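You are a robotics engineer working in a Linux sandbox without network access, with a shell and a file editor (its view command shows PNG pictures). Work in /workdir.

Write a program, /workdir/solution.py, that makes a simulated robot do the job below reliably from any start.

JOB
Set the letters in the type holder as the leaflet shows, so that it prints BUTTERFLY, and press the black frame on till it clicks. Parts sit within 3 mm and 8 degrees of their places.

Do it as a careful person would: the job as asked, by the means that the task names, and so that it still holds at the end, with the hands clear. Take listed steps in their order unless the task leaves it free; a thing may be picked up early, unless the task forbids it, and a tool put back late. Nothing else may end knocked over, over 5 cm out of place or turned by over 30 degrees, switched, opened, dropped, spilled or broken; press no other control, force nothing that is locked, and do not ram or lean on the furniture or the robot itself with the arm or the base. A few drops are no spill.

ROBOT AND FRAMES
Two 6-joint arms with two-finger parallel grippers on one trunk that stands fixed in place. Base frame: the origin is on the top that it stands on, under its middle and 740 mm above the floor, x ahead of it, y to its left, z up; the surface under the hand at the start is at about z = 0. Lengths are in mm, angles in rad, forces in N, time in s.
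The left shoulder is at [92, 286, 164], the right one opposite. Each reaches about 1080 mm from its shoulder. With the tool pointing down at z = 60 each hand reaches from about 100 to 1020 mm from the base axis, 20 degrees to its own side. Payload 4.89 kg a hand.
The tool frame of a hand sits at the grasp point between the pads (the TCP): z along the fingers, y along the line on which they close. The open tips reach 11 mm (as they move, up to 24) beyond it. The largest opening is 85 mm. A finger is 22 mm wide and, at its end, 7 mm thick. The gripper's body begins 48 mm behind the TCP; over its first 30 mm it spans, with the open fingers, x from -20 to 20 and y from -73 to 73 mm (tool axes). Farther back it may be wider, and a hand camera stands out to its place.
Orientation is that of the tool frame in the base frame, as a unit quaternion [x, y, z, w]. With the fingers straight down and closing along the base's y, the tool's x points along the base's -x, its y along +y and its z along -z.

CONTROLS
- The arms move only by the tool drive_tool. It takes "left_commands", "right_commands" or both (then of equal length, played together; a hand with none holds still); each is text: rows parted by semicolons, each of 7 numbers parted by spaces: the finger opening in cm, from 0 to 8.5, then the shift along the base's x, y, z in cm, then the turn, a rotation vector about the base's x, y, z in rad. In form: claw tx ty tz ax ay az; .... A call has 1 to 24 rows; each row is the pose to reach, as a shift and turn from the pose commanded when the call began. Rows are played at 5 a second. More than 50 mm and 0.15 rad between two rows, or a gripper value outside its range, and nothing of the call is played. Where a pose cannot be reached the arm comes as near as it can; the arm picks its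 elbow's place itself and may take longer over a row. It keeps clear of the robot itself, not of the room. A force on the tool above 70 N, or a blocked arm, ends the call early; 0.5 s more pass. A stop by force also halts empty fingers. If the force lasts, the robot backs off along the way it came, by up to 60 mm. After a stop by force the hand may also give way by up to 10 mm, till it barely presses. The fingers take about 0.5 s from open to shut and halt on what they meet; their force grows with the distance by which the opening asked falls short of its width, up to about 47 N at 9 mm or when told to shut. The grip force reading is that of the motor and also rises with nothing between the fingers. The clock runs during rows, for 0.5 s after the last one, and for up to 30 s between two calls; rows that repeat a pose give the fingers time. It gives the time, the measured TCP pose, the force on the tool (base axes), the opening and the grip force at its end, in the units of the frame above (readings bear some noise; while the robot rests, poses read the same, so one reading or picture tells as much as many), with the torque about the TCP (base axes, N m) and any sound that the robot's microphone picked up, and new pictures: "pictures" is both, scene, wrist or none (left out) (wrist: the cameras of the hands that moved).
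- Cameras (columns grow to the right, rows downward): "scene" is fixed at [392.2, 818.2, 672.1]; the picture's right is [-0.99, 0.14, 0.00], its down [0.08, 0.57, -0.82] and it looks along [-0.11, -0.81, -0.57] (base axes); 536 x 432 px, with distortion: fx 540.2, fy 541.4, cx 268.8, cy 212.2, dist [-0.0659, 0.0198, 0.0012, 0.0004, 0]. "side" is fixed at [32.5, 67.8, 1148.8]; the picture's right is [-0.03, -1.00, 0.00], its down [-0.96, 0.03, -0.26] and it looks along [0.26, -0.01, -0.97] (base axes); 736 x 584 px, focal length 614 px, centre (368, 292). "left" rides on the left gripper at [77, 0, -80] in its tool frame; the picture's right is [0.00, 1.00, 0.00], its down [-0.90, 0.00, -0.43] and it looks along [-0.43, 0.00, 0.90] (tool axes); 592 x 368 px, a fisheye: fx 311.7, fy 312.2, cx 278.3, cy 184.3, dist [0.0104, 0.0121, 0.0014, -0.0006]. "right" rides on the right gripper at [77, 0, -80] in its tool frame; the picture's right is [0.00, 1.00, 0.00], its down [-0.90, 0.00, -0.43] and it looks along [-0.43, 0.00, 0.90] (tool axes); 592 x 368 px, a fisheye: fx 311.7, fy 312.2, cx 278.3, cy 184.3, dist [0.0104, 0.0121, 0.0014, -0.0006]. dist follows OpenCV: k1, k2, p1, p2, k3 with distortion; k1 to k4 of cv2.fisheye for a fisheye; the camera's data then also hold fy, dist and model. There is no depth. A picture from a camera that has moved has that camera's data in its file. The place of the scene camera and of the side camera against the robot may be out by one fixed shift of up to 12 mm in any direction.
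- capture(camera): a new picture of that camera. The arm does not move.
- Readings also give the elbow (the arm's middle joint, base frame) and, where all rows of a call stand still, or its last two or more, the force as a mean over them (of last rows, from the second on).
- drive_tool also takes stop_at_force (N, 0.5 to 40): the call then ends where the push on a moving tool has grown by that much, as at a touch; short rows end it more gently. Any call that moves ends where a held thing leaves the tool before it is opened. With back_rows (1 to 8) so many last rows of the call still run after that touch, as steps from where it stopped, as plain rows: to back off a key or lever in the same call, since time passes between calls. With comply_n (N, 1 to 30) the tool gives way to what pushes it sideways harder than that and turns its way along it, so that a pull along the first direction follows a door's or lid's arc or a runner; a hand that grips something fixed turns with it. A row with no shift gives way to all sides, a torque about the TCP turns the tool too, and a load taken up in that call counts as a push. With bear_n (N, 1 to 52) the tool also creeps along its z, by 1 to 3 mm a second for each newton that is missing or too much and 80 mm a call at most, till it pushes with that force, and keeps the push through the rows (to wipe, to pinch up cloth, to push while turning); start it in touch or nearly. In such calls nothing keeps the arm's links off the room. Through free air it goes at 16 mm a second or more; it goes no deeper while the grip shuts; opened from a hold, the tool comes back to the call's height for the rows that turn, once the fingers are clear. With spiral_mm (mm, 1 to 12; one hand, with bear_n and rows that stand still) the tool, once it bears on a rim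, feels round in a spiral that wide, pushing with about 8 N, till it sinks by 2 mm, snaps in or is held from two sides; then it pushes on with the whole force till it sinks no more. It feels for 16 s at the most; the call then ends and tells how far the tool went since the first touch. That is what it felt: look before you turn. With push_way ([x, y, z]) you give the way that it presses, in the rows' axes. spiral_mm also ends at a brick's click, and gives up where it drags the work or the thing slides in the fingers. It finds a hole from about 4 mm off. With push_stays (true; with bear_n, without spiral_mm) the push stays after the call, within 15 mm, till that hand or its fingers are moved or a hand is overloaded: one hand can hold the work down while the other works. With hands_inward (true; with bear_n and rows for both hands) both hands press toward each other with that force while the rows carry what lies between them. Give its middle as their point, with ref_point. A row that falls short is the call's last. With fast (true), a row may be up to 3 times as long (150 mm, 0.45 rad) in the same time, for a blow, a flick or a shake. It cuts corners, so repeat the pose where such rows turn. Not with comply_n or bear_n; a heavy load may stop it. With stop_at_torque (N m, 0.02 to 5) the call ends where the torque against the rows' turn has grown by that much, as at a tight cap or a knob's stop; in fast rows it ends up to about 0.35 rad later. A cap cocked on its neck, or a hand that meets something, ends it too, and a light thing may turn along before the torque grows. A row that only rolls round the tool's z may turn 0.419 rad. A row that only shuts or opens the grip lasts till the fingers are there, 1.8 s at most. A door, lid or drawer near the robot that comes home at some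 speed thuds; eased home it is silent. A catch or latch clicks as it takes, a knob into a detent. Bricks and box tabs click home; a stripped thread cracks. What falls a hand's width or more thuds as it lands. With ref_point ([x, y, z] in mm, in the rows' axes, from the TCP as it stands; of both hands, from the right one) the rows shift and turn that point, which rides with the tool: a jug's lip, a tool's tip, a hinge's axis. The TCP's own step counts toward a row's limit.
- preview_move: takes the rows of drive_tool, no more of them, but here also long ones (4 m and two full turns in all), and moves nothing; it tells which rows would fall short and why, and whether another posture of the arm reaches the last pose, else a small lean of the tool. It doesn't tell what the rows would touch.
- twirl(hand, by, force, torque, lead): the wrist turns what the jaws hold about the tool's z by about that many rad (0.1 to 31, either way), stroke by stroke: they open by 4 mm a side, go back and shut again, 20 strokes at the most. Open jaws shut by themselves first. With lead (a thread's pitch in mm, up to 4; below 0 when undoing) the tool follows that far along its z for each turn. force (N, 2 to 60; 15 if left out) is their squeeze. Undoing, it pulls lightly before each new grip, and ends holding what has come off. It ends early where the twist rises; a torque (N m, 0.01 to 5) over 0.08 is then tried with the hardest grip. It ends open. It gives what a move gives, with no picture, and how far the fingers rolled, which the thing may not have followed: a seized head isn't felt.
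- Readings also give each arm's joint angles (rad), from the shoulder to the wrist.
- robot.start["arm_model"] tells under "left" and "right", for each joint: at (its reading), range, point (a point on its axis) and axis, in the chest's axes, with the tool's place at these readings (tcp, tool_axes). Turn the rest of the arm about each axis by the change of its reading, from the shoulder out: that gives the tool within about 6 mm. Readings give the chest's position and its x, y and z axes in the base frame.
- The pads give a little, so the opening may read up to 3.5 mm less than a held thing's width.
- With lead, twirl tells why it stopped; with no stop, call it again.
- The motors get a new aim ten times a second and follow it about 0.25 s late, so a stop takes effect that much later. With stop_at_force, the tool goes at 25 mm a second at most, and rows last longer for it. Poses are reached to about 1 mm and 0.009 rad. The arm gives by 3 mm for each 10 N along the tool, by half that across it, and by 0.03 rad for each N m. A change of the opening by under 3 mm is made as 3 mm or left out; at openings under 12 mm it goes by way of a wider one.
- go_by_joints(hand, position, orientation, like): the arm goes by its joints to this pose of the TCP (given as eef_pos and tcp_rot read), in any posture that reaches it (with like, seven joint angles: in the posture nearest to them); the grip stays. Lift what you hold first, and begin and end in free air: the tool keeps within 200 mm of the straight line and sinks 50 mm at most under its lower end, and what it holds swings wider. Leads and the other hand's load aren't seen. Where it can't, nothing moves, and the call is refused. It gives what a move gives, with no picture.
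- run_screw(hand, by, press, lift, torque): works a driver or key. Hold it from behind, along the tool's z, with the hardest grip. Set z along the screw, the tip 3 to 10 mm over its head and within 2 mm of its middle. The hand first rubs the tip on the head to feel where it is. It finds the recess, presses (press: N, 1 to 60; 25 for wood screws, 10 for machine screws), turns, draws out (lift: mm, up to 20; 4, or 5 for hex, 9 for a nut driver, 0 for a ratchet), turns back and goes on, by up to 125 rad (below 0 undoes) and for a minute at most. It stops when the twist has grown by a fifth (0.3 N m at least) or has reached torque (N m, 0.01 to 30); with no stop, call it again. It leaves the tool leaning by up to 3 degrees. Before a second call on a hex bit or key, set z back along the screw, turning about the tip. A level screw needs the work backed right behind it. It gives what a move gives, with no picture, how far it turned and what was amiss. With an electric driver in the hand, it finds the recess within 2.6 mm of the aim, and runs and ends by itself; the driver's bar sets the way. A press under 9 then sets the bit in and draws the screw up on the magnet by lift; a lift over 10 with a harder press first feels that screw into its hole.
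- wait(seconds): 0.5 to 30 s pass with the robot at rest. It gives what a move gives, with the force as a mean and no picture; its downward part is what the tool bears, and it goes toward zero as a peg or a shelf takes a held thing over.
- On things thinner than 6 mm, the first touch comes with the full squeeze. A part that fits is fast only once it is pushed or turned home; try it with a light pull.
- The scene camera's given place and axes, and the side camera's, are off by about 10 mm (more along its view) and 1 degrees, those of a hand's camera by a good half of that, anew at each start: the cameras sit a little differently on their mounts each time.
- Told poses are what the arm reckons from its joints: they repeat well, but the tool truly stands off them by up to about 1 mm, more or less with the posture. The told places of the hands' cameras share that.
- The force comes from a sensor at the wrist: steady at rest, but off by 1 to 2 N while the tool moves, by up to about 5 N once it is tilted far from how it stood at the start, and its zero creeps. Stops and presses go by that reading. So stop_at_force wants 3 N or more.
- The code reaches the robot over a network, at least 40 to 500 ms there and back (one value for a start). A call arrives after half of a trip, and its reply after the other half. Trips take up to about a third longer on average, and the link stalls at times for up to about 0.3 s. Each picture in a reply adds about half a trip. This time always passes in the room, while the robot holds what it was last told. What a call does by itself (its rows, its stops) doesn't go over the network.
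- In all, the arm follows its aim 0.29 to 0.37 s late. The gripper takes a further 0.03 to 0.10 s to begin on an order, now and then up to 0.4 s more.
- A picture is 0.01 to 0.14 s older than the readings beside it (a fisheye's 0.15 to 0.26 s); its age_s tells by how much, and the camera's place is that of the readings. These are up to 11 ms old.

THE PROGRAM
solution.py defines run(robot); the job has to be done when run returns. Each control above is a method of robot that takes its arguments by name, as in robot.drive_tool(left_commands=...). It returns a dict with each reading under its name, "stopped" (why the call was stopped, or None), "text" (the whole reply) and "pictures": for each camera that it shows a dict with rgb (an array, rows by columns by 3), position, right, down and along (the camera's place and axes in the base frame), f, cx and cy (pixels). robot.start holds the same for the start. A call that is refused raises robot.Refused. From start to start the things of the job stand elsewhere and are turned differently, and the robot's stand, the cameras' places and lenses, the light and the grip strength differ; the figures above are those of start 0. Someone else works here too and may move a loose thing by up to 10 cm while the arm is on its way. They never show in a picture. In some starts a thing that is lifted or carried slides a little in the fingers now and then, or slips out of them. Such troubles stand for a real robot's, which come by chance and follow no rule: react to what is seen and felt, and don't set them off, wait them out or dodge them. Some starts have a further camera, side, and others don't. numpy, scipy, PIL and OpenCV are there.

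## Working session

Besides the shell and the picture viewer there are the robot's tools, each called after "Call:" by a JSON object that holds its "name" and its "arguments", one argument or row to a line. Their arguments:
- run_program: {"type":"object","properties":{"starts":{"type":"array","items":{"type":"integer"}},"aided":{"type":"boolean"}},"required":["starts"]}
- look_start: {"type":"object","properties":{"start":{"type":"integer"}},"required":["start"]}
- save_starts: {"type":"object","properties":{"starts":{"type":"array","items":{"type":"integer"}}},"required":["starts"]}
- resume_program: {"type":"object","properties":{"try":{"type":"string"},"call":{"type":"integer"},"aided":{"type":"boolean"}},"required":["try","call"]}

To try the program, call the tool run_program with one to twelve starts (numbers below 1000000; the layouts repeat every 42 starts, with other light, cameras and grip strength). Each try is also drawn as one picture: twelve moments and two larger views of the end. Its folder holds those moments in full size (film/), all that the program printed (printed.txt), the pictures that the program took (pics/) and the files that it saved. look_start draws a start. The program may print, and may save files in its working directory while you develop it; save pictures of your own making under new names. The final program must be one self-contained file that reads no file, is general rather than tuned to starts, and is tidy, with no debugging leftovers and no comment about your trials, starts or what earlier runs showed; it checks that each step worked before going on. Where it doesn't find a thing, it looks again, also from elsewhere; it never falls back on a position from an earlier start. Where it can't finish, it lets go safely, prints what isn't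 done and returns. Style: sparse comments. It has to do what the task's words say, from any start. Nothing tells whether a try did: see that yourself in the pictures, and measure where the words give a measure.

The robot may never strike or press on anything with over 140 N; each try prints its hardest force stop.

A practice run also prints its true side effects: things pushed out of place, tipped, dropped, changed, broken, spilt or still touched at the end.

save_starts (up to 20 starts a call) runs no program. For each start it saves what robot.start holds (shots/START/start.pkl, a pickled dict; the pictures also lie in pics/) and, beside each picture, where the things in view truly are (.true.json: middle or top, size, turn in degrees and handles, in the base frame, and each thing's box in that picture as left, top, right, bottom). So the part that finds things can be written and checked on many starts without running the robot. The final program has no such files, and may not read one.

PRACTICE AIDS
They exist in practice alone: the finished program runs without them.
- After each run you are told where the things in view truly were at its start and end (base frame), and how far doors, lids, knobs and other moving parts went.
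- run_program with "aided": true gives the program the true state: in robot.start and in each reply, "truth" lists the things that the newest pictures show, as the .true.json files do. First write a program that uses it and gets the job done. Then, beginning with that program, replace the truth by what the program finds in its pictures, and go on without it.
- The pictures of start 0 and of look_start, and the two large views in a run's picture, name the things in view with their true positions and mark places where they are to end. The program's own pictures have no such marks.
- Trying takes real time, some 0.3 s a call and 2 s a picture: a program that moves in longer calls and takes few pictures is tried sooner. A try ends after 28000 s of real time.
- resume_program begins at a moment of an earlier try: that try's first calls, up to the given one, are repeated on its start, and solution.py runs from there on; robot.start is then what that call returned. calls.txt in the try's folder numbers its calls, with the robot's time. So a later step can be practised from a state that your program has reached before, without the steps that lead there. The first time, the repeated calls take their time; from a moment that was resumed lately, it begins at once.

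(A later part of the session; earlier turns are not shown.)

```bash
cd /workdir && cat src/g_fit.py src/i_stamps.py
```

```text
# ---------------------------------------------------------------- fitting models to pictures

def visible_edges(shape, T, view, boxes=Boxes()):
    """Points, directions and colours of those edge points that the view shows of a shape at pose T."""
    points, directions = apply(T, shape.edges[:, :3]), shape.edges[:, 3:6] @ T[:3, :3].T
    seen = view.shows(points, shape.boxes.grown(-0.25).at(T) + boxes)
    seen[seen] = ~view.is_known(*view.trace(points[seen], directions[seen]))
    return points[seen], directions[seen], shape.edges[seen, 6:]


def direction_bin(normals):
    return np.round(np.arctan2(normals[..., 1], normals[..., 0]) * BINS / np.pi).astype(int) % BINS


def search(shape, poses, shifts, views, reach):
    """How well the edges show, for each pose moved by each of the shifts. The shifts have to be small."""
    total, count = np.zeros((len(poses), len(shifts))), np.zeros(len(poses))
    middle = place(poses).mean(0)
    for view in views:
        points, directions = apply(poses, shape.edges[:, :3]), shape.edges[:, 3:6] @ np.swapaxes(poses[:, :3, :3], 1, 2)
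        eyes = apply(inv(poses), view.eye[None])
        seen = view.shows(points) & ~shape.boxes.grown(-0.25).hide(shape.edges[None, :, :3], eyes)
        uv, normals = view.trace(points, directions)
        maps = view.evidence(reach)
        bins = direction_bin(normals)
        moves = (view.project(middle + shifts) - view.project(middle)).astype(np.float32)
        for i in np.flatnonzero(seen.any(1)):
            u, v = (np.clip(uv[i, seen[i], k, None].astype(np.float32) + moves[:, k] + 1.5, 0, view.size[k] + 1).astype(int)
                    for k in (0, 1))
            total[i] += maps[bins[i, seen[i], None], v, u].sum(0)
        count += seen.sum(1)
    return total / (count[:, None] + 0.15 * len(shape.edges))


def sweep(shape, rests, positions, views, screen):
    """The best of the poses that a shape takes when each resting pose is carried to each of the positions."""
    edges = shape.edges[::1 + len(shape.edges) // 130]
    scores = np.zeros((len(rests), len(positions)))
    for view, (i, rest) in itertools.product(views, enumerate(rests)):
        uv, normals = view.trace(apply(rest, edges[:, :3]) + positions[:, None], edges[:, 3:6] @ rest[:3, :3].T)
        u, v = np.moveaxis(np.clip(uv + 1.5, 0, view.size + 1).astype(int), -1, 0)
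        scores[i] += view.evidence(3)[direction_bin(normals), v, u].mean(1)
    scores *= ~screen.hide(positions, views[0].eye)
    i, j = np.unravel_index(np.argmax(scores), scores.shape)
    return pose(positions[j]) @ rests[i]


def fit(things, views, reaches, boxes=Boxes(), arms=()):
    """Move the things, and the camera mounts of the given arms, until the models' edges lie on the pictures'.

    Each thing is drawn to its expected pose as firmly as its slack says. Tells the share of edge points that match.
    """
    slack = np.concatenate([thing.slack for thing in things] + [MOUNT_SLACK] * len(arms))
    for reach in reaches:
        rows, misses, trust = [], [], []
        for (i, thing), view in itertools.product(enumerate(things), views):
            points, directions, colours = visible_edges(thing.shape, thing.pose, view, boxes)
            uv, normals = view.trace(points, directions)
            miss, contrast = view.find_edges(uv, normals, colours, reach)
            slope = 100 * dot(view.project(points[:, None] + 0.01 * np.eye(3)) - uv[:, None], normals[:, None])
            row = np.zeros((len(points), len(slack) // 6, 6))
            row[:, i] = np.hstack([slope, np.cross(points - thing.middle, slope)])
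            if view.arm in arms:
                axes = view.camera[:3, :3]
                row[:, len(things) + arms.index(view.arm)] = -np.hstack([slope @ axes, np.cross(points - view.eye, slope) @ axes])
            rows.append(row.reshape(-1, len(slack)))
            misses.append(miss)
            trust.append(np.clip((contrast - 0.15) / 0.6, 0, 1))
        rows, misses, trust = np.vstack(rows), np.concatenate(misses), np.concatenate(trust)
        pull = np.concatenate([offset(thing.pose, thing.expected) for thing in things] + [-offset(pose(), arm.mount) for arm in arms])
        left = misses
        for scale in np.maximum(0.8, reach / np.linspace(1.2, 4, 6)):
            weighted = rows.T * trust / (1 + (left / scale) ** 2) ** 2
            step = np.linalg.solve(weighted @ rows + np.diag(slack ** -2), weighted @ misses + pull / slack ** 2)
            left = misses - rows @ step
        steps = step.reshape(-1, 6)
        for thing, step in zip(things, steps):
            thing.pose = displaced(thing.pose, step)
        for arm, step in zip(arms, steps[len(things):]):
            arm.mount = arm.mount @ twist(step)
    return (trust * np.exp(-left ** 2)).sum() / (len(trust) + 10)


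def locate(shape, around, spread, swing, views, step=5, heights=(0,), slack=LEVEL, boxes=Boxes(), screen=Boxes()):
    """Find a level thing within so many mm and rad of a pose, but not behind the screen. Tells how well it matches, too."""
    size = np.ptp(shape.edges[:, :2], axis=0).max()
    positions = place(around) + grid(*(np.arange(-(s // step), s // step + 1) * step for s in spread), heights)
    angles = np.linspace(-swing, swing, 2 * int(swing * size / step / 2.5) + 1)
    thing = Thing(shape, sweep(shape, turn(Z, angles) @ pose(R=around[:3, :3]), positions, views, screen), slack)
    return thing, fit([thing], views, (4, 3, 2, 2), boxes)


def calibrate(arm, thing, views):
    """Work out how the camera sits on the hand from several views of a thing. Tells how well they then agree."""
    arm.mount, start, points = pose(), thing.pose, thing.shape.edges[::5, :3]
    sightings = [locate(thing.shape, start, (39, 39), 0.06, [view], 3, np.arange(-24, 25, 6), LEVEL + 12 * np.eye(6)[2])[0] for view in views]
    seen = [view.project(apply(sighting.pose, points)) for view, sighting in zip(views, sightings)]

    def misses(v):
        arm.mount, thing.pose = twist(v[:6]), displaced(start, v[6:])
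        return np.concatenate([(view.project(apply(thing.pose, points)) - uv).ravel() / 4 for view, uv in zip(views, seen)]
                              + [v[:6] / MOUNT_SLACK, offset(thing.pose, thing.expected) / thing.slack])

    misses(least_squares(misses, np.zeros(12), x_scale=np.tile(MOUNT_SLACK, 2)).x)
    return fit([thing], views, (3, 2, 1.5), arms=[arm])


# ---------------------------------------------------------------- finding and reading the stamps

STEM, BOWL = [(-4.1, -7), (-4.1, 7)], [(-4.1, 5.6), (1.4, 5.6), (3.1, 4.8), (3.8, 2.7), (3, 0.4), (1.3, -0.6), (-4.1, -0.6)]
STROKES = {
    'A': [[(-4.4, -7), (0, 6.8), (4.4, -7)], [(-2.6, -2.3), (2.6, -2.3)]],
    'B': [STEM, [(-4.1, 5.6), (1.3, 5.6), (2.9, 4.9), (3.5, 3.2), (2.8, 1.3), (1.2, 0.4), (-4.1, 0.4)],
          [(1.2, 0.4), (3.3, -0.7), (4.1, -2.7), (3.3, -4.8), (1.4, -5.6), (-4.1, -5.6)]],
    'E': [STEM, [(-4.1, 5.6), (6, 5.6)], [(-4.1, 0.3), (3.6, 0.3)], [(-4.1, -5.6), (6, -5.6)]],
    'F': [STEM, [(-4.1, 5.6), (6, 5.6)], [(-4.1, -0.2), (3.6, -0.2)]],
    'L': [STEM, [(-4.1, -5.6), (6, -5.6)]],
    'P': [STEM, [(-4.1, 5.6), (1.4, 5.6), (3.3, 4.7), (4.1, 2.4), (3.2, -0.1), (1.3, -1), (-4.1, -1)]],
    'R': [STEM, BOWL, [(0.7, -0.8), (4.2, -7)]],
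    'T': [[(0, -7), (0, 5.6)], [(-6, 5.6), (6, 5.6)]],
    'U': [[(-4.1, 7), (-4.1, -2), (-3.2, -4.4), (-1.2, -5.6), (1.2, -5.6), (3.2, -4.4), (4.1, -2), (4.1, 7)]],
    'V': [[(-4.4, 7), (0, -6.8), (4.4, 7)]],
    'Y': [[(-4.4, 7), (0, -0.6), (4.4, 7)], [(0, -0.6), (0, -7)]]}
LETTERS = sorted(STROKES)
FACE_GRID = grid(np.linspace(-7.6, 7.6, 39), np.linspace(-9.2, 9.2, 47), [0])
# Where a letter reads the right way round: the rubber face, seen from within, and the label on the front.
FACES = [(pose([0, 0, 15], np.diag([-1, 1, 1])), 1), (pose([0, -9, 5.7], np.column_stack([X, Z, -Y])), 0.76)]


def ink(strokes):
    """Distance from a letter's outline over FACE_GRID; below zero on the letter."""
    beside = np.min([segment_distance(np.array([*a, 0.]), np.array([*b, 0.]), FACE_GRID, FACE_GRID + 1e-3)
                     for stroke in strokes for a, b in zip(stroke, stroke[1:])], 0) - 1.03
    return np.maximum(beside, (abs(FACE_GRID[:, :2]) - [5.2, 6.6]).max(1)).reshape(39, 47).astype(np.float32)


def lettered(distance):
    """The shape of a stamp with the edges of its letter."""
    outward = np.dstack([*np.gradient(distance, 0.4), 0 * distance]).reshape(-1, 3)
    on = np.flatnonzero((abs(distance.ravel()) < 0.2) & (norm(outward, axis=1) > 0.95))[::5]
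    points = apply(FACES[0][0], FACE_GRID[on] - distance.reshape(-1, 1)[on] * outward[on])
    return Shape([STAMP.edges, np.hstack([points, np.cross(Z, outward[on] * [-1, 1, 1]), np.tile(DARK, (len(on), 1))])], STAMP.boxes)


GLYPHS = [blur(np.clip(ink(STROKES[letter]), -0.2, 0.2), 1.3)[4:-4, 4:-4] for letter in LETTERS]
LETTERED = {letter: lettered(ink(STROKES[letter])) for letter in LETTERS}


def read_letter(T, views, boxes):
    """How like each letter a stamp at pose T looks."""
    likeness, total = np.zeros(len(LETTERS)), 0
    for view, (face, scale) in itertools.product(views, FACES):
        points, eye = apply(T @ face, scale * FACE_GRID), apply(inv(T @ face), view.eye)
        detail = scale * view.focal[0] * eye[2] / dot(eye, eye)
        if eye[2] > 0.3 * norm(eye) and view.shows(points.reshape(39, 47, 3)[6::13, 7::16], boxes).all():
            patch = sample(view.tone, view.project(points).reshape(39, 47, 2)) @ np.float32([0.5, 0.35, 0.15])
            likeness += detail ** 3 * np.array([cv2.matchTemplate(patch, g, cv2.TM_CCOEFF_NORMED).max() for g in GLYPHS])
            total += detail ** 3
    return likeness / max(total, 0.1)


PLAIN = np.vstack([grid([-7, 7], [-4.5, 0, 4.5], [-11, -2, 3, 8]), grid([-3, 3], [-12, 12], [-11]),
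                   grid([-3, 3], [-7, 0, 7], [-15.5]), grid([-3, 3], [9], [-2, 3, 8])])


def resemblance(T, views, boxes):
    """How far the views bear out a stamp at pose T: edges where it has them, and plain wood between them."""
    hits, count, flaws = 0, 10, []
    body, rim = STAMP.boxes.grown(-0.25).at(T), apply(T, STAMP.edges[:, :3])
    for view in views:
        points, directions, colours = visible_edges(STAMP, T, view, boxes)
        miss, contrast = view.find_edges(*view.trace(points, directions), colours, 2)
        facing = rim[~body.hide(rim, view.eye)]
        hits += np.clip((contrast / view.noise - 1.5) / 2.5, 0, 1) @ np.exp(-miss ** 2)
        count += (2 * len(points) + len(facing)) / 3
        plain = apply(T, PLAIN)
        inner = norm(view.project(plain)[:, None] - view.project(facing), axis=-1).min(1) > 3.5
        plain = plain[inner & view.shows(plain, body + boxes)]
        strength = sample(cv2.dilate(view.filtered()[1], disc(1)), view.project(plain))
        flaws += list(0.7 * np.maximum(strength - 0.05, 0) + 0.4 * (view.chroma(plain) @ [1, -1] < 0.15))
    return hits / count - sum(flaws) / (len(flaws) + 3)


class Stamp(Thing):
    def __init__(self, T, slack):
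        super().__init__(STAMP, T, slack)
        self.letter, self.match, self.likeness, self.looks = None, 0, 0, 0

    def name(self, letter):
        self.letter, self.shape = letter, LETTERED.get(letter, STAMP)

    def flip(self):
        self.pose, self.expected = self.pose @ HALF_TURN, self.expected @ HALF_TURN

    def study(self, views, boxes):
        """Fit the pose, read the letter and with it tell the front from the back."""
        fit([self], views, (3, 2, 1.5), boxes)
        readings = np.array([read_letter(self.pose @ flip, views, boxes) for flip in (pose(), HALF_TURN)])
        flipped, best = np.unravel_index(np.argmax(readings), readings.shape)
        self.likeness = readings.max()
        if flipped:
            self.flip()
        if self.likeness > 0.72:
            self.name(LETTERS[best])
            fit([self], views, (2, 1.5), boxes)
        self.match = resemblance(self.pose, views, boxes)

    @property
    def merit(self):
        return self.match + max(0, self.likeness - 0.65) - 0.04 * (self.slack is not LEVEL)

    def is_at(self, other, within=7):
        return norm(self.middle - other.middle) < within and self.pose[:3, 2] @ other.pose[:3, 2] > 0.85

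    def renew(self):
        """Forget what went wrong at its old place, and let its letter be read again."""
        self.failed, self.looks, self.likeness, self.slack = set(), 0, min(self.likeness, 0.75), LEVEL

    def inherit(self, earlier):
        """Keep what was learnt about the same stamp before."""
        self.failed, self.looks = earlier.failed, earlier.looks
        if earlier.letter and (not self.letter or self.likeness < min(0.8, earlier.likeness)):
            if self.pose[:3, 1] @ earlier.pose[:3, 1] < 0:
                self.flip()
            self.name(earlier.letter)
            self.likeness = earlier.likeness


RESTS = np.array([turn(Z, yaw) @ rest for rest, span in ((UPRIGHT, np.pi), (UPSIDE_DOWN, np.pi), (ON_BROAD_SIDE[0], 2 * np.pi),
                                                         (ON_NARROW_SIDE[0], 2 * np.pi)) for yaw in np.arange(0, span, np.pi / 15)])


def floors(cell, point):
    """The planes that a stamp near this point may rest on: the table, a board, or the slope over a board's edge."""
    around = grid(np.arange(-24, 25, 4), np.arange(-24, 25, 4), [0])
    around = around[norm(around, axis=1) < 25]
    heights = cell.support(point + around)
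    planes = [(pose([*point[:2], height]), LEVEL) for height in set(heights)]
    if len(planes) > 1:
        planes.append((pose([*point[:2], 4.3]) @ turn(unit(np.cross(heights @ around, Z)), 0.35), LOOSE))
    if cell.holder.boxes.distance(np.array([*point[:2], HOLDER_TOP])) < 8:
        planes += [(pose([*point[:2], height]), LOOSE) for height in (POCKET_FLOOR, HOLDER_TOP)]
    return planes


def views_of(point, views, boxes, most=4):
    around = point + grid([-8, 0, 8], [-8, 0, 8], [4])
    showing = [view for view in views if view.shows(around, boxes, 12).mean() > 0.65]
    showing.sort(key=lambda view: norm(view.eye - point))
    return [view for view in showing[:most] if norm(view.eye - point) < 1.7 * norm(showing[0].eye - point)]


def examine(cell, point, views, boxes, earlier=None):
    """The stamp that best explains what the views show near a point; in doubt, the one seen there earlier."""
    shifts = grid(np.arange(-12, 13, 1.5), np.arange(-12, 13, 1.5), [0])
    guesses = []
    for plane, slack in floors(cell, point):
        scores = search(STAMP, plane @ RESTS, shifts, views, 2)
        guesses += [(row.max(), pose(shifts[row.argmax()]) @ plane @ rest, slack) for row, rest in zip(scores, RESTS)]
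    stamps = []
    for _, T, slack in sorted(guesses, key=lambda guess: -guess[0]):
        if len(stamps) < 6 and not any(slack is s.slack and abs(place(T) - s.middle).max() < 3 and
                                       abs(T[:3, :3].T @ s.pose[:3, :3]).diagonal().min() > 0.95 and T[:3, 2] @ s.pose[:3, 2] > 0
                                       for s in stamps):
            stamps.append(Stamp(T, slack))
    if earlier:
        stamps.append(Stamp(earlier.pose, earlier.slack))
    for stamp in stamps:
        stamp.study(views, boxes)
        stamp.match -= 0.3 * (boxes.distance(stamp.middle) < 4)
    return max(stamps, key=lambda stamp: stamp.merit + 0.05 * bool(earlier and stamp.is_at(earlier, 3)))


def busy_spots(cell, centre, spread, views, boxes):
    """Points around which the views show many edges, the busiest first; and points that no view shows."""
    axes = [np.arange(c - s, c + s, 4) for c, s in zip(centre, spread)]
    points = grid(*axes, [16])
    points[:, 2] += cell.support(points)
    total, weight = np.zeros(len(points)), np.zeros(len(points))
    free = boxes.distance(points) > 5
    for view in views:
        distance = norm(points - view.eye, axis=1)
        near = free & (distance < 330)
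        near[near] = view.shows(points[near], boxes + view.fingers.grown(7), 12)
        total[near] += view.clutter(points[near], 15) * (200 / distance[near]) ** 3
        weight[near] += (200 / distance[near]) ** 3
    busy, spots = total / (weight + 0.05), []
    while busy.max() > 2.2:
        spots.append(points[busy.argmax()])
        busy[norm(points - spots[-1], axis=1) < 18] = 0
    return spots, points[free & (weight < 0.3)]


def find_stamps(cell, spots, views, boxes, earlier=None):
    """The stamps that the views show at these spots, apart from the known things in the boxes."""
    found = [examine(cell, earlier.middle, views, boxes, earlier)] if earlier else []
    for spot in spots:
        others = sum((stamp.boxes for stamp in found if stamp.merit > 0.6), boxes)
        some = views_of(spot, views, boxes)
        if some and others.distance(spot) > (5 if cell.holder.boxes.distance(spot) < 20 else 8):
            found.append(examine(cell, spot, some, others))
    kept = []
    merits = [stamp.merit + 0.08 * bool(earlier and stamp.is_at(earlier, 3)) for stamp in found]
    for merit, stamp in sorted(zip(merits, found), key=lambda pair: -pair[0]):
        if merit > 0.45 and sum((other.boxes for other in kept), boxes).distance(stamp.middle) > 6:
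            if stamp.boxes.gap_to(sum((other.boxes for other in kept), Boxes()), pose()[None]) > -2.5:
                kept.append(stamp)
    return kept
```

```bash
cd /workdir && cat src/j_scene.py
```

```text
# ---------------------------------------------------------------- keeping track of the table

class Scene(Cell):
    """The cell, with what the cameras have found in it."""

    def __init__(self, robot):
        super().__init__(robot)
        self.frame = self.frame_home = self.leaflet = self.clutter = None
        self.seated, self.leads, self.outskirts = [], [], []
        self.unknown = Thing(Shape([], Boxes.spanning((0, 750, -700, 700, 0, 70), (690, 900, -900, 900, 0, 1200))))
        self.ends = {self.right: Thing(WALL, ACROSS @ pose(570 * X)), self.left: Thing(SHELF, inv(ACROSS) @ pose([570, -900, 0]))}
        self.slope = Thing(Shape([], (LEAFLET.boxes.grown(260 * Y)).at(pose(390 * X))))
        self.things = [self.unknown, self.slope, *self.ends.values()]

    @property
    def stamps(self):
        return [thing for thing in self.things if isinstance(thing, Stamp) and thing not in self.seated]

    def in_the_way(self, but=()):
        """The things that may hide others."""
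        some = [self.holder, self.frame, self.leaflet] + self.seated + self.stamps
        return sum((thing.boxes for thing in some if thing in self.things and thing not in but), Boxes())

    def replace(self, old, new):
        self.things = [thing for thing in self.things if thing is not old] + [new] * (new is not None)
        return new

    def discount_fixtures(self, view):
        fixtures = [(BOARD_RIM if thing.shape is BOARD else LEAFLET, thing.pose) for thing in self.things if thing.shape in (BOARD, LEAFLET)]
        for points, directions, _ in [visible_edges(shape, T, view) for shape, T in fixtures]:
            view.discount(points, directions)

    def overview(self, arm, x, y):
        view = self.look(np.array([x, y, 0.]), 400, arms=[arm], right=Y)
        if view is None:
            raise Trouble('the table cannot be seen')
        return view

    def find_holder(self, arm):
        for x, y in (330, 0), (260, -100), (260, 100):
            view = self.overview(arm, x, y)
            holder, match = locate(HOLDER, pose([x - 50, y, 0]) @ ACROSS, (160, 200), 0.5, [view], 5, (-12, 0, 12), LEVEL + 12 * np.eye(6)[2])
            if match > 0.5:
                ray = holder.middle + HOLDER_TOP * Z - view.eye
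                return Thing(HOLDER, pose(-ray * holder.middle[2] / ray[2]) @ holder.pose), view
        raise Trouble('the holder is not to be seen')

    def calibrate(self, arm):
        """Find the holder and, from several views of it, how the arm's camera sits."""
        for attempt in range(3):
            if attempt or self.holder is None:
                holder, self.survey_view = self.find_holder(arm)
                self.holder = self.replace(self.holder, holder)
            views = [self.look(self.holder.middle + 16 * Z, 190 + 15 * attempt, arms=[arm], right=right)
                     for right in (Y, arm.sign * X, -arm.sign * X)]
            if all(views) and calibrate(arm, self.holder, views) > 0.5:
                return views
        raise Trouble('the views of the holder do not agree')

    def find_surroundings(self, arm):
        """The board and the table's end on one side, and whatever else lies about there."""
        x, y, _ = self.holder.middle
        for shift in 0, 70, -70:
            view = self.overview(arm, x + 30 - abs(shift), y - (320 + shift) * arm.sign)
            board, match = locate(BOARD, pose([x + 50, y - 245 * arm.sign, 0]), (130, 130), 0.4, [view], 6)
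            if match > 0.3:
                self.things.append(board)
                break
        around = pose([x, y, 0]) @ turn(Z, -arm.sign * np.pi / 2) @ pose(650 * X)
        end, match = locate(self.ends[arm].shape, around, (0, 130), 0, [view], 3)
        self.replace(self.ends[arm], end if match > 0.3 else Thing(end.shape, around @ pose(-60 * X)))
        return view

    def find_clutter(self, views):
        """Mark everything large that is neither bare table nor known."""
        xs, ys = np.arange(130, 700, 10), np.arange(-750, 750, 10)
        points = grid(xs, ys, [5])
        known = sum((thing.boxes for thing in self.things), Boxes()).grown(12)
        odd = np.zeros(len(points), np.uint8)
        for view in views:
            seen = view.shows(points, known) & (norm(points - view.eye, axis=1) < 600)
            colours = view.chroma(points[seen])
            odd[seen] |= (colours - np.median(colours, 0)) @ [0.7, 0.7] > 0.25
        odd = cv2.morphologyEx(odd.reshape(len(xs), -1), cv2.MORPH_CLOSE, disc(1))
        odd = cv2.morphologyEx(odd, cv2.MORPH_OPEN, np.ones((3, 3)))
        spans = []
        for (mask, height), i in itertools.product([(odd, 20), (cv2.erode(odd, disc(2)), 50)], range(0, len(xs), 2)):
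            runs = np.flatnonzero(np.diff(mask[i:i + 2].max(0), prepend=0, append=0)).reshape(-1, 2)
            spans += [(xs[i] - 5, xs[i] + 15, ys[a] - 5, ys[b - 1] + 5, 0, height) for a, b in runs]
        self.clutter = self.replace(self.clutter, Thing(Shape([], Boxes.spanning(*spans))))

    def tour(self, arm):
        """Views of one side of the table."""
        stops = [(170, 170), (170, 340), (0, 340), (0, 170), (-170, 340), (-170, 170), (170 * arm.sign, 0)]
        x, y, _ = self.holder.middle
        views = [self.look(np.array([max(110, x + dx), y - dy * arm.sign, 15]), 235, 1e-3 * X + Z, 0.6, [arm]) for dx, dy in stops]
        return [view for view in views if view]

    def survey(self):
        for arm in self.arms:
            self.rise(arm, 350)
        views, wide = [], []
        for arm in self.right, self.left:
            views += self.calibrate(arm)
            if arm is self.right:
                self.leaflet, match = locate(LEAFLET, pose(self.holder.middle + 200 * X), (120, 120), 0.2, [self.survey_view], 6)
                if match > 0.25:
                    self.slope.pose = self.leaflet.pose @ pose(-390 * X)
            wide.append(self.find_surroundings(arm))
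            views += self.tour(arm)
        boards = [thing for thing in self.things if thing.shape is BOARD]
        fit([self.holder] + boards, views + wide, (3, 2, 2, 1.5), arms=self.arms)
        self.leaflet, match = locate(LEAFLET, pose((self.holder.middle - self.leaflet.middle) * Y) @ self.leaflet.pose, (0, 120), 0, views, 3)
        if match > 0.25:
            self.replace(self.slope, self.leaflet)
        self.find_frame(wide[:1], views)
        self.replace(self.unknown, Thing(WALL, self.leaflet.pose @ pose(180 * X)))
        self.find_clutter(wide + views)
        self.unseen = self.scan(views, self.holder.middle, (330, 470))

    def find_frame(self, wide, near):
        around = pose(self.holder.middle + [130, -260, FRAME_REST]) @ ACROSS
        frame, match = locate(FRAME, around, (150, 180), 0.6, wide, screen=self.leaflet.boxes)
        near = views_of(frame.middle, near, Boxes())
        if near:
            frame, match = locate(FRAME, frame.pose, (10, 16), 0.04, near, 2)
        if match > 0.3:
            self.frame, self.frame_home = self.replace(self.frame, frame), frame.pose

    def seat(self, index):
        return self.holder.pose @ pose([pocket_x(index), 0, POCKET_FLOOR + HALF_HEIGHT])

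    def frame_seat(self):
        return self.holder.pose @ pose(HOLDER_TOP * Z)

    def follow_holder(self, view, spread, swing, hidden=Boxes()):
        """Measure the holder anew, and carry its stamps along. Tells whether it was seen."""
        guesses = [pose(self.holder.middle * [1, 1, 0]) @ turn(Z, yaw(self.holder.pose))]
        hidden = hidden + self.in_the_way([self.holder] + self.seated)
        if spread:
            guesses.append(locate(HOLDER, guesses[0], (spread, spread), swing, [view], 2 + spread / 50, boxes=hidden)[0].pose)
        best, least = None, 0.38 if spread else 0.25
        for T in guesses:
            holder, change = Thing(HOLDER, T, NEARLY_LEVEL), T @ inv(self.holder.pose)
            match = fit([holder], [view], (3, 2, 1.5), sum((stamp.boxes.at(change) for stamp in self.seated), hidden))
            note('holder', match, offset(self.holder.pose, holder.pose))  # dev
            if match > least:
                best, least = holder, match + 0.03
        if best:
            self.holder = self.replace(self.holder, best)
            for index, stamp in enumerate(self.seated):
                stamp.pose = self.seat(index)
        return best is not None

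    def recover_holder(self, arm):
        for shift in 0 * Y, 90 * Y, -90 * Y:
            view = self.look(self.holder.middle + shift + 30 * Z, 260, arms=[arm])
            if view and self.follow_holder(view, 130, 0.8):
                return
        raise Trouble('the holder is not to be seen')

    def follow_frame(self, views):
        """Measure the frame anew, close to where it is thought to be. Tells whether it was seen."""
        frame, match = locate(FRAME, self.frame.pose, (12, 12), 0.05, views, 2, slack=self.frame.slack, boxes=self.in_the_way([self.frame]))
        note('frame', match, offset(self.frame.pose, frame.pose))  # dev
        if match > 0.4:
            frame.failed = self.frame.failed
            self.frame = self.replace(self.frame, frame)
        return match > 0.4

    def sight_frame(self, hint):
        """Find the frame where it was last seen, or else near the hint, or anywhere on that side. Gives a view of it."""
        if hint is None and self.frame:
            view = self.look(self.frame.middle, 230)
            if view and self.follow_frame([view]):
                return view
            hint = self.frame.middle
        self.frame = self.replace(self.frame, None)
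        places = [] if hint is None else [hint, hint + 90 * Y, hint - 90 * Y]
        for point in places + list(self.holder.middle + grid([90, -90], [-280, -140, 0, 140], [0])):
            point = point * [1, 1, 0]
            view = self.look(point, 300)
            if view:
                rough, match = locate(FRAME, pose(point) @ ACROSS, (126, 126), np.pi / 2, [view], 6, (4, 20, 42), ANYHOW,
                                      self.in_the_way([self.holder]), self.leaflet.boxes)
                note('frame search', match, rough.middle)  # dev
                closer = match > 0.3 and self.look(rough.middle, 210, unit(rough.pose[:3, 0]) * 0.3 + Z)
                if closer and self.settle_frame(rough, [view, closer]):
                    return closer
        raise Trouble('the frame is not to be seen')

    def settle_frame(self, rough, views):
        """Work out what the frame lies on, or else how it leans. Tells whether the views bear that out."""
        ray, boxes = rough.middle - views[0].eye, self.in_the_way()
        heading = yaw(rough.pose @ HALF_TURN if rough.pose[:3, 0] @ self.holder.pose[:3, 0] < 0 else rough.pose)
        fits = [locate(FRAME, pose(rough.middle + ray * (height - rough.middle[2]) / ray[2]) @ turn(Z, heading), (39, 39), 0.08, views, 3, boxes=boxes)
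                for height in (0, BOARD_TOP, FRAME_REST, HOLDER_TOP, POCKET_FLOOR + 2 * HALF_HEIGHT)]
        for start, _ in sorted(fits, key=lambda pair: -pair[1])[:2]:
            frame = Thing(FRAME, start.pose, ANYHOW)
            match = fit([frame], views, (6, 4, 3, 2, 2), boxes) - 0.06
            fits.append((Thing(FRAME, frame.pose, HELD), match))
        frame, match = max(fits, key=lambda pair: pair[1])
        note('frame settled', np.array([m for _, m in fits]), frame.middle)  # dev
        if match > 0.4:
            self.frame = self.replace(None, frame)
        return match > 0.4

    def scan(self, views, centre, spread, earlier=None):
        """Add the stamps that the views show around a point. Tells which places they leave unseen."""
        boxes = self.in_the_way()
        for view in views:
            self.discount_fixtures(view)
        busy, unseen = busy_spots(self, centre, spread, views, boxes)
        clutter = self.clutter.boxes
        found = find_stamps(self, [spot for spot in busy if clutter.distance(spot * [1, 1, 0]) > 0], views, boxes, earlier)
        self.things += [stamp for stamp in found if stamp.merit > 0.6 or clutter.distance(stamp.middle) > 25 or earlier and stamp.is_at(earlier, 3)]
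        return unseen

    def miss(self, point):
        """Note that a stamp has left this place."""
        self.leads.append(point)
        self.outskirts += list(point + grid([-100, 100], [-100, 100], [0]))

    def review(self, stamp, view):
        """Look for a stamp where it is thought to be, and for new ones around it. Gives None if it is gone."""
        shown = view.shows(apply(stamp.pose, STAMP.edges[:, :3]), self.in_the_way([stamp])).mean()
        if shown < 0.4:
            return stamp
        self.things.remove(stamp)
        known = self.stamps
        self.scan([view], stamp.middle, (60, 60), stamp)
        near = [new for new in self.stamps if new not in known and norm(new.middle - stamp.middle) < 20]
        for new in near:
            if shown < 0.75 and new.is_at(stamp, 3):
                return self.replace(new, stamp)
            if new.is_at(stamp):
                new.inherit(stamp)
                return new
        if shown < 0.75 and not near:
            return self.replace(None, stamp)
        if stamp.merit > 0.55 and not near:
            self.miss(stamp.middle)
        return None

    def inspect(self, stamp):
        """One more look at a stamp whose letter is in doubt: first from above, then at its rubber face."""
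        stamp.looks += 1
        if stamp.looks == 1:
            view = self.look(stamp.middle, 160)
            if view:
                self.review(stamp, view)
        elif tilt(stamp.pose) < 0.6 and not stamp.letter:
            self.things.remove(stamp)
        elif tilt(stamp.pose) < 2:
            view = self.look(stamp.middle, 150, stamp.pose[:3, 2] + 0.8 * Z, 0.45)
            if view:
                again = Stamp(stamp.pose, stamp.slack)
                again.study([view], self.in_the_way([stamp]))
                if again.letter:
                    again.inherit(stamp)
                    self.replace(stamp, again)

    def search_at(self, point):
        view = self.look(point * [1, 1, 0] + 15 * Z, 235)
        if view:
            for stamp in self.stamps:
                if norm((stamp.middle - point)[:2]) < 110:
                    self.review(stamp, view)
            self.scan([view], point, (150, 150))
            self.unseen = self.unseen[(norm(self.unseen - point, axis=1) > 130) | ~view.shows(self.unseen, margin=15)]
        self.unseen = self.unseen[norm((self.unseen - point)[:, :2], axis=1) > 60]
        self.leads = [lead for lead in self.leads if norm((lead - point)[:2]) > 40]

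    def blind_spot(self):
        """The middle of the largest patch of open table that no picture has shown."""
        points = self.unseen[::7]
        points = points[(points[:, 0] > 20) & (self.obstacles().distance(points) > 12)]
        for a, b, radius in POLE[:1] + self.left.links()[:1] + self.right.links()[:1]:
            points = points[norm((points - a)[:, :2], axis=1) > radius]
        counts = (norm(points[:, None] - points, axis=-1) < 70).sum(1)
        return points[counts.argmax()] if counts.max(initial=0) > 8 else None

    def candidates(self, letter):
        """Stamps that bear the letter, or may do so. The search goes on for as long as there are none."""
        tours = list(self.arms)
        for _ in range(60):
            least = 0.55 if self.outskirts or any(stamp.merit > 0.55 and not stamp.letter and stamp.looks < 4 for stamp in self.stamps) else 0
            likely = [stamp for stamp in self.stamps if stamp.merit > least]
            named = [stamp for stamp in self.stamps if stamp.letter == letter]
            doubtful = [stamp for stamp in likely if stamp.likeness < 0.8 and stamp.looks < 2]
            unread = [stamp for stamp in likely if not stamp.letter and stamp.match > 0.48 and stamp.looks < 4]
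            lying = [stamp for stamp in likely if stamp.letter and stamp.likeness < 0.88 and tilt(stamp.pose) > 0.6 and stamp.looks < 4]
            if self.leads:
                self.search_at(self.leads[-1])
            elif named:
                return named
            elif doubtful:
                self.inspect(max(doubtful, key=lambda stamp: stamp.merit - 0.1 * stamp.looks - bool(stamp.letter)))
            elif unread:
                return unread
            elif self.outskirts:
                self.search_at(self.outskirts.pop())
            elif lying:
                return lying
            elif self.blind_spot() is not None:
                self.search_at(self.blind_spot())
            elif tours:
                arm = tours.pop()
                views = self.tour(arm)
                self.things = [thing for thing in self.things if thing not in self.stamps or not views_of(thing.middle, views, Boxes())]
                self.scan(views, self.holder.middle - 200 * arm.sign * Y, (330, 320))
            else:
                break
            note('search', letter, ' '.join('%s%d,%d:%.2f' % (s.letter or '?', *s.middle[:2], s.merit) for s in self.stamps if s.likeness < 0.85 or s.letter == letter))  # dev
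        raise Trouble(f'no stamp {letter} is to be seen')
```

```bash
cd /workdir && cat src/k_job.py; cat dev_log.py
```

```text
# ---------------------------------------------------------------- the job

SQUEEZE, RAILS_GAP = 9, 25
NUDGES = [(0, 0), (-0.9, 0), (0.9, 0), (0, 0.9), (0, -0.9), (0, 0), (-1.5, 0.7), (1.5, -0.7), (-1.5, -0.7), (1.5, 0.7)]


class Job:
    def __init__(self, robot):
        self.scene = Scene(robot)
        self.planner = Planner(self.scene)
        self.arm = self.thing = self.held = self.width = self.source = None
        self.clicked = False

    # ---- holding things

    def creep(self, goal, force=6):
        """Move slowly until something is touched. Tells whether it was."""
        return self.checked(self.arm.slide(goal, stride=2, stop_at_force=force))

    def guide(self, goal, **options):
        """A straight move with a load that should touch nothing. Tells what stopped it, if anything did."""
        return self.checked(self.arm.slide(goal, stop_at_force=12, **options))

    def carry(self, goal, **options):
        try:
            self.scene.travel(self.arm, goal, **options)
        except Trouble as trouble:
            self.checked(str(trouble))
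            raise
        self.checked(None)

    def checked(self, stopped):
        """Make sure after a move that the load is still there."""
        if self.thing and stopped and 'left the tool' in stopped:
            note('left', self.arm.gap)  # dev
            self.arm.grip(self.arm.opening)
        if self.thing and self.arm.gap < self.width - 5:
            self.let_go()
            self.scene.rise(self.arm)
            raise Lost(place(self.arm.tcp))
        return stopped

    def approach(self, thing, grasp):
        """Bring the open hand near a thing, and take a picture."""
        scene, path = self.scene, grasp.way_in(thing)
        self.arm = grasp.arm
        if scene.room(self.arm, path, grasp.opening + 8, idle=grasp.idle).min() > 4:
            grasp.opening += 8
        scene.park(scene.other(self.arm), grasp.idle)
        scene.travel(self.arm, pose(grasp.away) @ grasp.tool(thing), grasp.opening, [path], hold=2, pictures='wrist')
        return scene.snap(self.arm)

    def take(self, thing, grasp):
        arm, tool = self.arm, grasp.tool(thing)
        near = pose(0.7 * grasp.away) @ tool
        stopped = arm.follow(np.concatenate([line(arm.aim, near), line(near, tool)]), stride=10, stop_at_force=8)
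        if not stopped:
            arm.grip(grasp.width - SQUEEZE)
            note('gap', arm.gap)  # dev
        if stopped or abs(arm.gap - grasp.width + 1) > 3:
            arm.grip(grasp.opening)
            arm.withdraw(grasp.away)
            raise Trouble(stopped or 'the grip missed')
        self.scene.replace(thing, None)
        self.thing, self.width, self.source = thing, grasp.width, (tool @ inv(grasp.grip), grasp.away)
        self.hold(inv(grasp.grip))
        self.guide(pose(grasp.away) @ tool)

    def hold(self, T):
        self.held, self.scene.load = T, self.thing.shape.boxes.at(T)

    def let_go(self):
        self.thing, self.scene.load = None, Boxes()
        self.arm.grip(self.width + SPARE)

    def measure_hold(self, view):
        """See how the load sits in the fingers."""
        shape, T = self.thing.shape, view.tool @ self.held
        shifts = grid(np.arange(-8, 9), [0], np.arange(-5, 11)) @ view.tool[:3, :3].T
        poses = displaced(T, np.outer(np.linspace(-0.3, 0.3, 13), [0, 0, 0, *view.tool[:3, 1]]))
        scores = search(shape, poses, shifts, [view], 2) - 0.004 * norm(shifts, axis=1)
        i, j = np.unravel_index(np.argmax(scores), scores.shape)
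        guesses = [Thing(shape, T, HELD), Thing(shape, pose(shifts[j]) @ poses[i], HELD)]
        matches = [fit([guess], [view], (3, 2, 1.5)) for guess in guesses]
        best = int(matches[1] > matches[0] + 0.07)
        note('hold', np.array(matches), offset(T, guesses[best].pose))  # dev
        if matches[best] > 0.3:
            self.hold(inv(view.tool) @ guesses[best].pose)

    def put_down(self, stand, away):
        thing, arm = self.thing, self.arm
        self.carry(pose(away) @ stand @ inv(self.held), hold=2, pictures='wrist')
        self.measure_hold(self.scene.snap(arm))
        tool = stand @ inv(self.held)
        if not self.guide(pose(6 * unit(away)) @ tool):
            self.creep(pose(-4 * Z) @ tool, 4)
        note('put', place(arm.tcp) - place(tool))  # dev
        thing.pose = thing.expected = pose((place(arm.tcp) - place(tool)) * [1, 1, 0]) @ stand
        self.let_go()
        self.scene.things.append(thing)
        arm.withdraw(away)

    def put_back(self):
        """Return the load, if there is one, to where it came from."""
        if self.thing:
            try:
                self.put_down(*self.source)
            except Lost as lost:
                self.scene.miss(lost.where)

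    def sight_holder(self, over):
        """Bring the load over the holder, wherever that stands now, and see how it is held."""
        scene = self.scene
        for _ in range(3):
            before = scene.holder.middle
            self.carry(scene.holder.pose @ over @ inv(self.held), hold=2, pictures='wrist')
            view = scene.snap(self.arm)
            if not scene.follow_holder(view, 40, 0.1, scene.load.at(view.tool)):
                scene.recover_holder(self.arm)
            if norm(scene.holder.middle - before) < 8:
                return self.measure_hold(view)
        raise Trouble('the holder does not stay in its place')

    def lower(self, seat, nudge, clear):
        """Let the load down from the clear height onto its seat. Goes up again, and tells so, if it catches."""
        tool = seat @ pose([*nudge, 0]) @ inv(self.held)
        self.checked(self.arm.slide(pose(clear * Z) @ tool))
        self.creep(pose(-2 * Z) @ tool)
        note('down', nudge, place(inv(seat) @ self.arm.tcp @ self.held))  # dev
        if place(self.arm.tcp)[2] - place(tool)[2] < 4.5:
            return True
        self.checked(self.arm.slide(pose(clear * Z) @ tool))
        return False

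    def hover(self, seat, height):
        """Go level, and then down, to a height over a seat. Tells what stopped it, if anything did."""
        goal = pose(height * Z) @ seat @ inv(self.held)
        self.checked(self.arm.slide(pose(max(0, place(self.arm.aim)[2] - place(goal)[2]) * Z) @ goal))
        return self.guide(goal, hold=2, pictures='wrist')

    # ---- the stamps

    def pick(self, stamp, grasp):
        """Take a stamp after a last look at it, unless that look calls for a new plan."""
        seen = self.scene.review(stamp, self.approach(stamp, grasp))
        if seen:
            change = offset(stamp.pose, seen.pose)
            note('seen', seen.letter, seen.match, seen.likeness, change)  # dev
            if seen.letter == stamp.letter and norm(change[3:]) < 0.25:
                if self.scene.room(self.arm, grasp.way_in(seen), grasp.opening, [seen]).min() > 0.5:
                    self.take(seen, grasp)
                elif norm(change[:3]) < 1:
                    raise NoWay('no room for the fingers')

    def insert(self, index):
        scene, arm, stamp = self.scene, self.arm, self.thing
        self.sight_holder(pose([pocket_x(max(index, 4)), 0, 82]))
        for nudge in NUDGES:
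            if nudge == (0, 0):
                stopped = self.hover(scene.seat(index), 15)
                view = scene.snap(arm)
                if stopped or not scene.follow_holder(view, 0, 0, scene.load.at(view.tool)):
                    self.guide(pose(45 * Z) @ arm.aim)
                    raise Trouble(stopped or 'the holder has moved')
                self.measure_hold(view)
            if self.lower(scene.seat(index) @ pose(-0.3 * X), nudge, 13):
                break
        else:
            self.guide(pose(45 * Z) @ arm.aim)
            raise Trouble('the stamp does not go in')
        self.let_go()
        arm.withdraw(55 * Z, hold=2, pictures='wrist')
        view = scene.snap(arm)
        scene.follow_holder(view, 0, 0, stamp.shape.boxes.at(scene.seat(index)))
        if not self.sits(index, view) and not self.sits(index, scene.look(place(scene.seat(index)), 150)):
            raise Lost(place(scene.seat(index)))
        stamp.pose = scene.seat(index)
        scene.seated.append(stamp)
        scene.things.append(stamp)

    def sits(self, index, view):
        """Whether the view shows the right letter, the right way round, in a pocket."""
        seat = self.scene.seat(index)
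        stamp = Stamp(seat, HELD)
        if view:
            stamp.study([view], self.scene.in_the_way(self.scene.seated[index:index + 1]))
        miss = offset(seat, stamp.pose)
        note('sits', stamp.letter, stamp.match, stamp.likeness, miss)  # dev
        return stamp.letter == WORD[index] and norm(miss[:3]) < 3 and norm(miss[3:]) < 0.14

    def advance(self, stamps, index):
        """Set one of the stamps, or bring it a step closer to that. Tells whether there was a way to try."""
        for stamp in sorted(stamps, key=lambda stamp: (len(stamp.failed), tilt(stamp.pose) > 0.6, -stamp.merit)):
            for grasp in self.planner.plans(stamp):
                note('>', WORD[index], stamp.letter, stamp.middle, round(np.degrees(tilt(stamp.pose))), grasp.name, grasp.stand is not None and place(grasp.stand))  # dev
                try:
                    self.pick(stamp, grasp)
                    if self.thing and grasp.stand is None:
                        self.insert(index)
                    elif self.thing:
                        self.thing.renew()
                        self.put_down(grasp.stand, grasp.stand_away)
                except Lost as lost:
                    note('lost', lost.where)  # dev
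                    self.scene.miss(lost.where)
                except Trouble as trouble:
                    note('trouble', trouble)  # dev
                    stamp.failed.add(grasp.name)
                    if isinstance(trouble, NoWay) and not self.thing and stamp in self.scene.things:
                        continue
                    self.put_back()
                    for other in self.scene.stamps:
                        other.looks += other.failed is stamp.failed
                    self.scene.leads.append(stamp.middle)
                return True
        return False

    def set_letter(self, index):
        stuck = 0
        for _ in range(25):
            stamps = self.scene.candidates(WORD[index])
            if not self.advance(stamps, index):
                stuck += 1
                if stuck > 3:
                    raise Trouble('no arm can take the stamp')
                for stamp in stamps:
                    stamp.failed.clear()
                    stamp.looks += 1
                    self.scene.leads.append(stamp.middle)
            if len(self.scene.seated) > index:
                return
        raise Trouble('too many attempts')

    # ---- the frame

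    def pick_frame(self, hint):
        """Take the frame for setting it. One that lies too close to other things goes back to its old place first."""
        scene = self.scene
        first = scene.sight_frame(hint)
        home = scene.frame.pose if scene.frame_home is None else scene.frame_home
        for grasp in self.planner.frame_plans(scene.frame, scene.frame_seat(), home):
            note('> frame', scene.frame.middle, yaw(scene.frame.pose), grasp.name)  # dev
            try:
                view = self.approach(scene.frame, grasp)
            except NoWay:
                continue
            if not scene.follow_frame([view] if scene.frame.slack is LEVEL else [first, view]):
                raise Lost(scene.frame.middle)
            self.take(scene.frame, grasp)
            if grasp.stand is not None:
                scene.frame.slack = LEVEL
                self.put_down(grasp.stand, grasp.stand_away)
            return
        raise Trouble('no arm can take the frame')

    def lower_frame(self):
        scene, frame = self.scene, self.thing
        for nudge in NUDGES:
            if nudge == (0, 0):
                self.sight_holder(pose([0, -55, 75]))
                self.hover(scene.frame_seat(), 25)
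                self.arm.sounds = ''
            if self.lower(scene.frame_seat(), nudge, 24):
                frame.pose = scene.frame_seat()
                scene.things.append(frame)
                return self.let_go()
        raise Trouble('the frame does not go over the letters')

    def press_frame(self):
        """Press on both rails with the fingertips, harder and harder, until it clicks."""
        arm = self.arm
        above = self.scene.frame_seat() @ pose((14 + fingertip(RAILS_GAP)) * Z) @ pose(R=self.held[:3, :3].T)
        arm.withdraw(16 * Z)
        arm.grip(RAILS_GAP)
        for along in 0, 40, -40:
            tool = above @ pose(along * X)
            arm.slide(tool)
            self.creep(pose(-10 * Z) @ tool)
            for force in 20, 35, 48:
                if not self.clicked:
                    arm.drive(np.zeros((8, 6)), bear_n=force)
                    self.clicked = 'snap' in arm.sounds or 'click' in arm.sounds
                    note('press', force, place(arm.tcp), arm.force, arm.sounds)  # dev
            arm.withdraw(10 * Z)
            if self.clicked:
                return

    def fit_frame(self):
        hint = None
        for _ in range(8):
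            try:
                self.pick_frame(hint)
                hint = None
                if self.thing:
                    self.lower_frame()
                    self.press_frame()
            except Lost as lost:
                note('lost', lost.where)  # dev
                hint = lost.where
            except Trouble as trouble:
                note('trouble', trouble)  # dev
                self.put_back()
            if self.clicked:
                return
        raise Trouble('the frame does not click on')

    # ---- the whole

    def work(self):
        self.scene.survey()
        note('survey', self.scene.holder.middle, self.scene.frame and self.scene.frame.middle, self.scene.leaflet in self.scene.things, ''.join(s.letter or '?' for s in self.scene.stamps))  # dev
        checkpoint(self, 's')  # dev
        for index in range(len(WORD)):
            self.set_letter(index)
            checkpoint(self, index)  # dev
        self.fit_frame()

    def leave(self):
        """Put down what is still held, and lift both hands clear."""
        try:
            self.put_back()
        except Trouble:
            self.creep(pose(-place(self.arm.aim)[2] * Z) @ self.arm.aim, 4)
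            self.let_go()
        for arm in self.scene.arms:
            self.scene.rise(arm, 220)


def run(robot):
    job = Job(robot)
    try:
        job.work()
    except (Trouble, robot.Refused) as trouble:
        missing = WORD[len(job.scene.seated):]
        print(f'Not done ({trouble}): ' + (f'the letters {missing} are not set, and ' if missing else '') + 'the frame is not on.')
    else:
        print(f'{WORD} is set, and the frame has clicked on.')
    job.leave()

import pickle as _pk, time as _time, traceback as _tb
np.set_printoptions(suppress=True, precision=2, linewidth=200)
_notes = []; _tap = [None]
def note(*a):
    t = _tap[0]; clock = next((r['clock'] for _, _, r in t.log[::-1] if 'clock' in r), 0) if t else 0
    _notes.append('%d %.0fs ' % (len(t.log) - 1 if t else 0, clock) + ' '.join('%.2f' % x if isinstance(x, (float, np.floating)) else str(x) for x in a))
    open('notes.txt', 'w').write('\n'.join(_notes) + '\n')
def checkpoint(job, name):
    s = job.scene
    state = dict(things=[(type(t).__name__, next((k for k, v in globals().items() if v is t.shape), None), t.shape.boxes.poses, t.shape.boxes.halves,
                          {k: v for k, v in vars(t).items() if k != 'shape'}, t in s.seated, t is s.holder, t is s.frame, t is s.leaflet) for t in s.things],
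                 unseen=s.unseen, home=s.frame_home, mounts=[a.mount for a in s.arms], aims=[a.aim for a in s.arms], openings=[a.opening for a in s.arms], call=len(_tap[0].log) - 1)
    _pk.dump(state, open(f'state_{name}.pkl', 'wb'))
def restore(job, path):
    s = job.scene; st = _pk.load(open(path, 'rb')); s.things = []
    for cls, shape, P, H, d, seated, holder, frame, leaflet in st['things']:
        t = object.__new__(globals()[cls]); t.failed = set(); vars(t).update(d)
        t.shape = globals()[shape] if shape and cls == 'Thing' else Shape([], Boxes(P, H))
        if cls == 'Stamp':
            t.name(t.letter); t.slack = LEVEL if (t.slack == LEVEL).all() else t.slack
        s.things.append(t)
        if seated: s.seated.append(t)
        if holder: s.holder = t
        if frame: s.frame = t
        if leaflet: s.leaflet = t
    s.clutter = [t for t in s.things if not len(t.shape.edges)][-1]
    s.unseen = st.get('unseen', s.unseen); s.frame_home = st.get('home', s.frame and s.frame.pose)
    for a, m, aim, o in zip(s.arms, st['mounts'], st['aims'], st['openings']): a.mount, a.aim, a.opening = m, aim, o
class _Tap:
    def __init__(s, r): s._r = r; s.log = [('start', {}, r.start)]
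    def __getattr__(s, n):
        a = getattr(s._r, n)
        if n in ('start', 'Refused'): return a
        def f(*p, **k):
            rep = a(*p, **k); s.log.append((n, k, rep))
            if rep.get('stopped') and 'as much as was asked' not in rep['stopped']: note('STOP', rep['stopped'][:90])
            if rep.get('heard'): note('HEARD', rep['heard'])
            if 'out of reach' in rep.get('text', ''): note('SHORT', rep['text'].split('out of reach')[1][35:130])
            return rep
        return f
_run = run
def run(robot):
    t = _tap[0] = _Tap(robot); t0 = _time.time()
    try: _run(t)
    except Exception: note(_tb.format_exc()); print(_tb.format_exc()[-400:])
    finally:
        _pk.dump(t.log, open('log.pkl', 'wb')); print('calls', len(t.log), 'real', round(_time.time() - t0), 'cpu', round(_time.process_time()))
```

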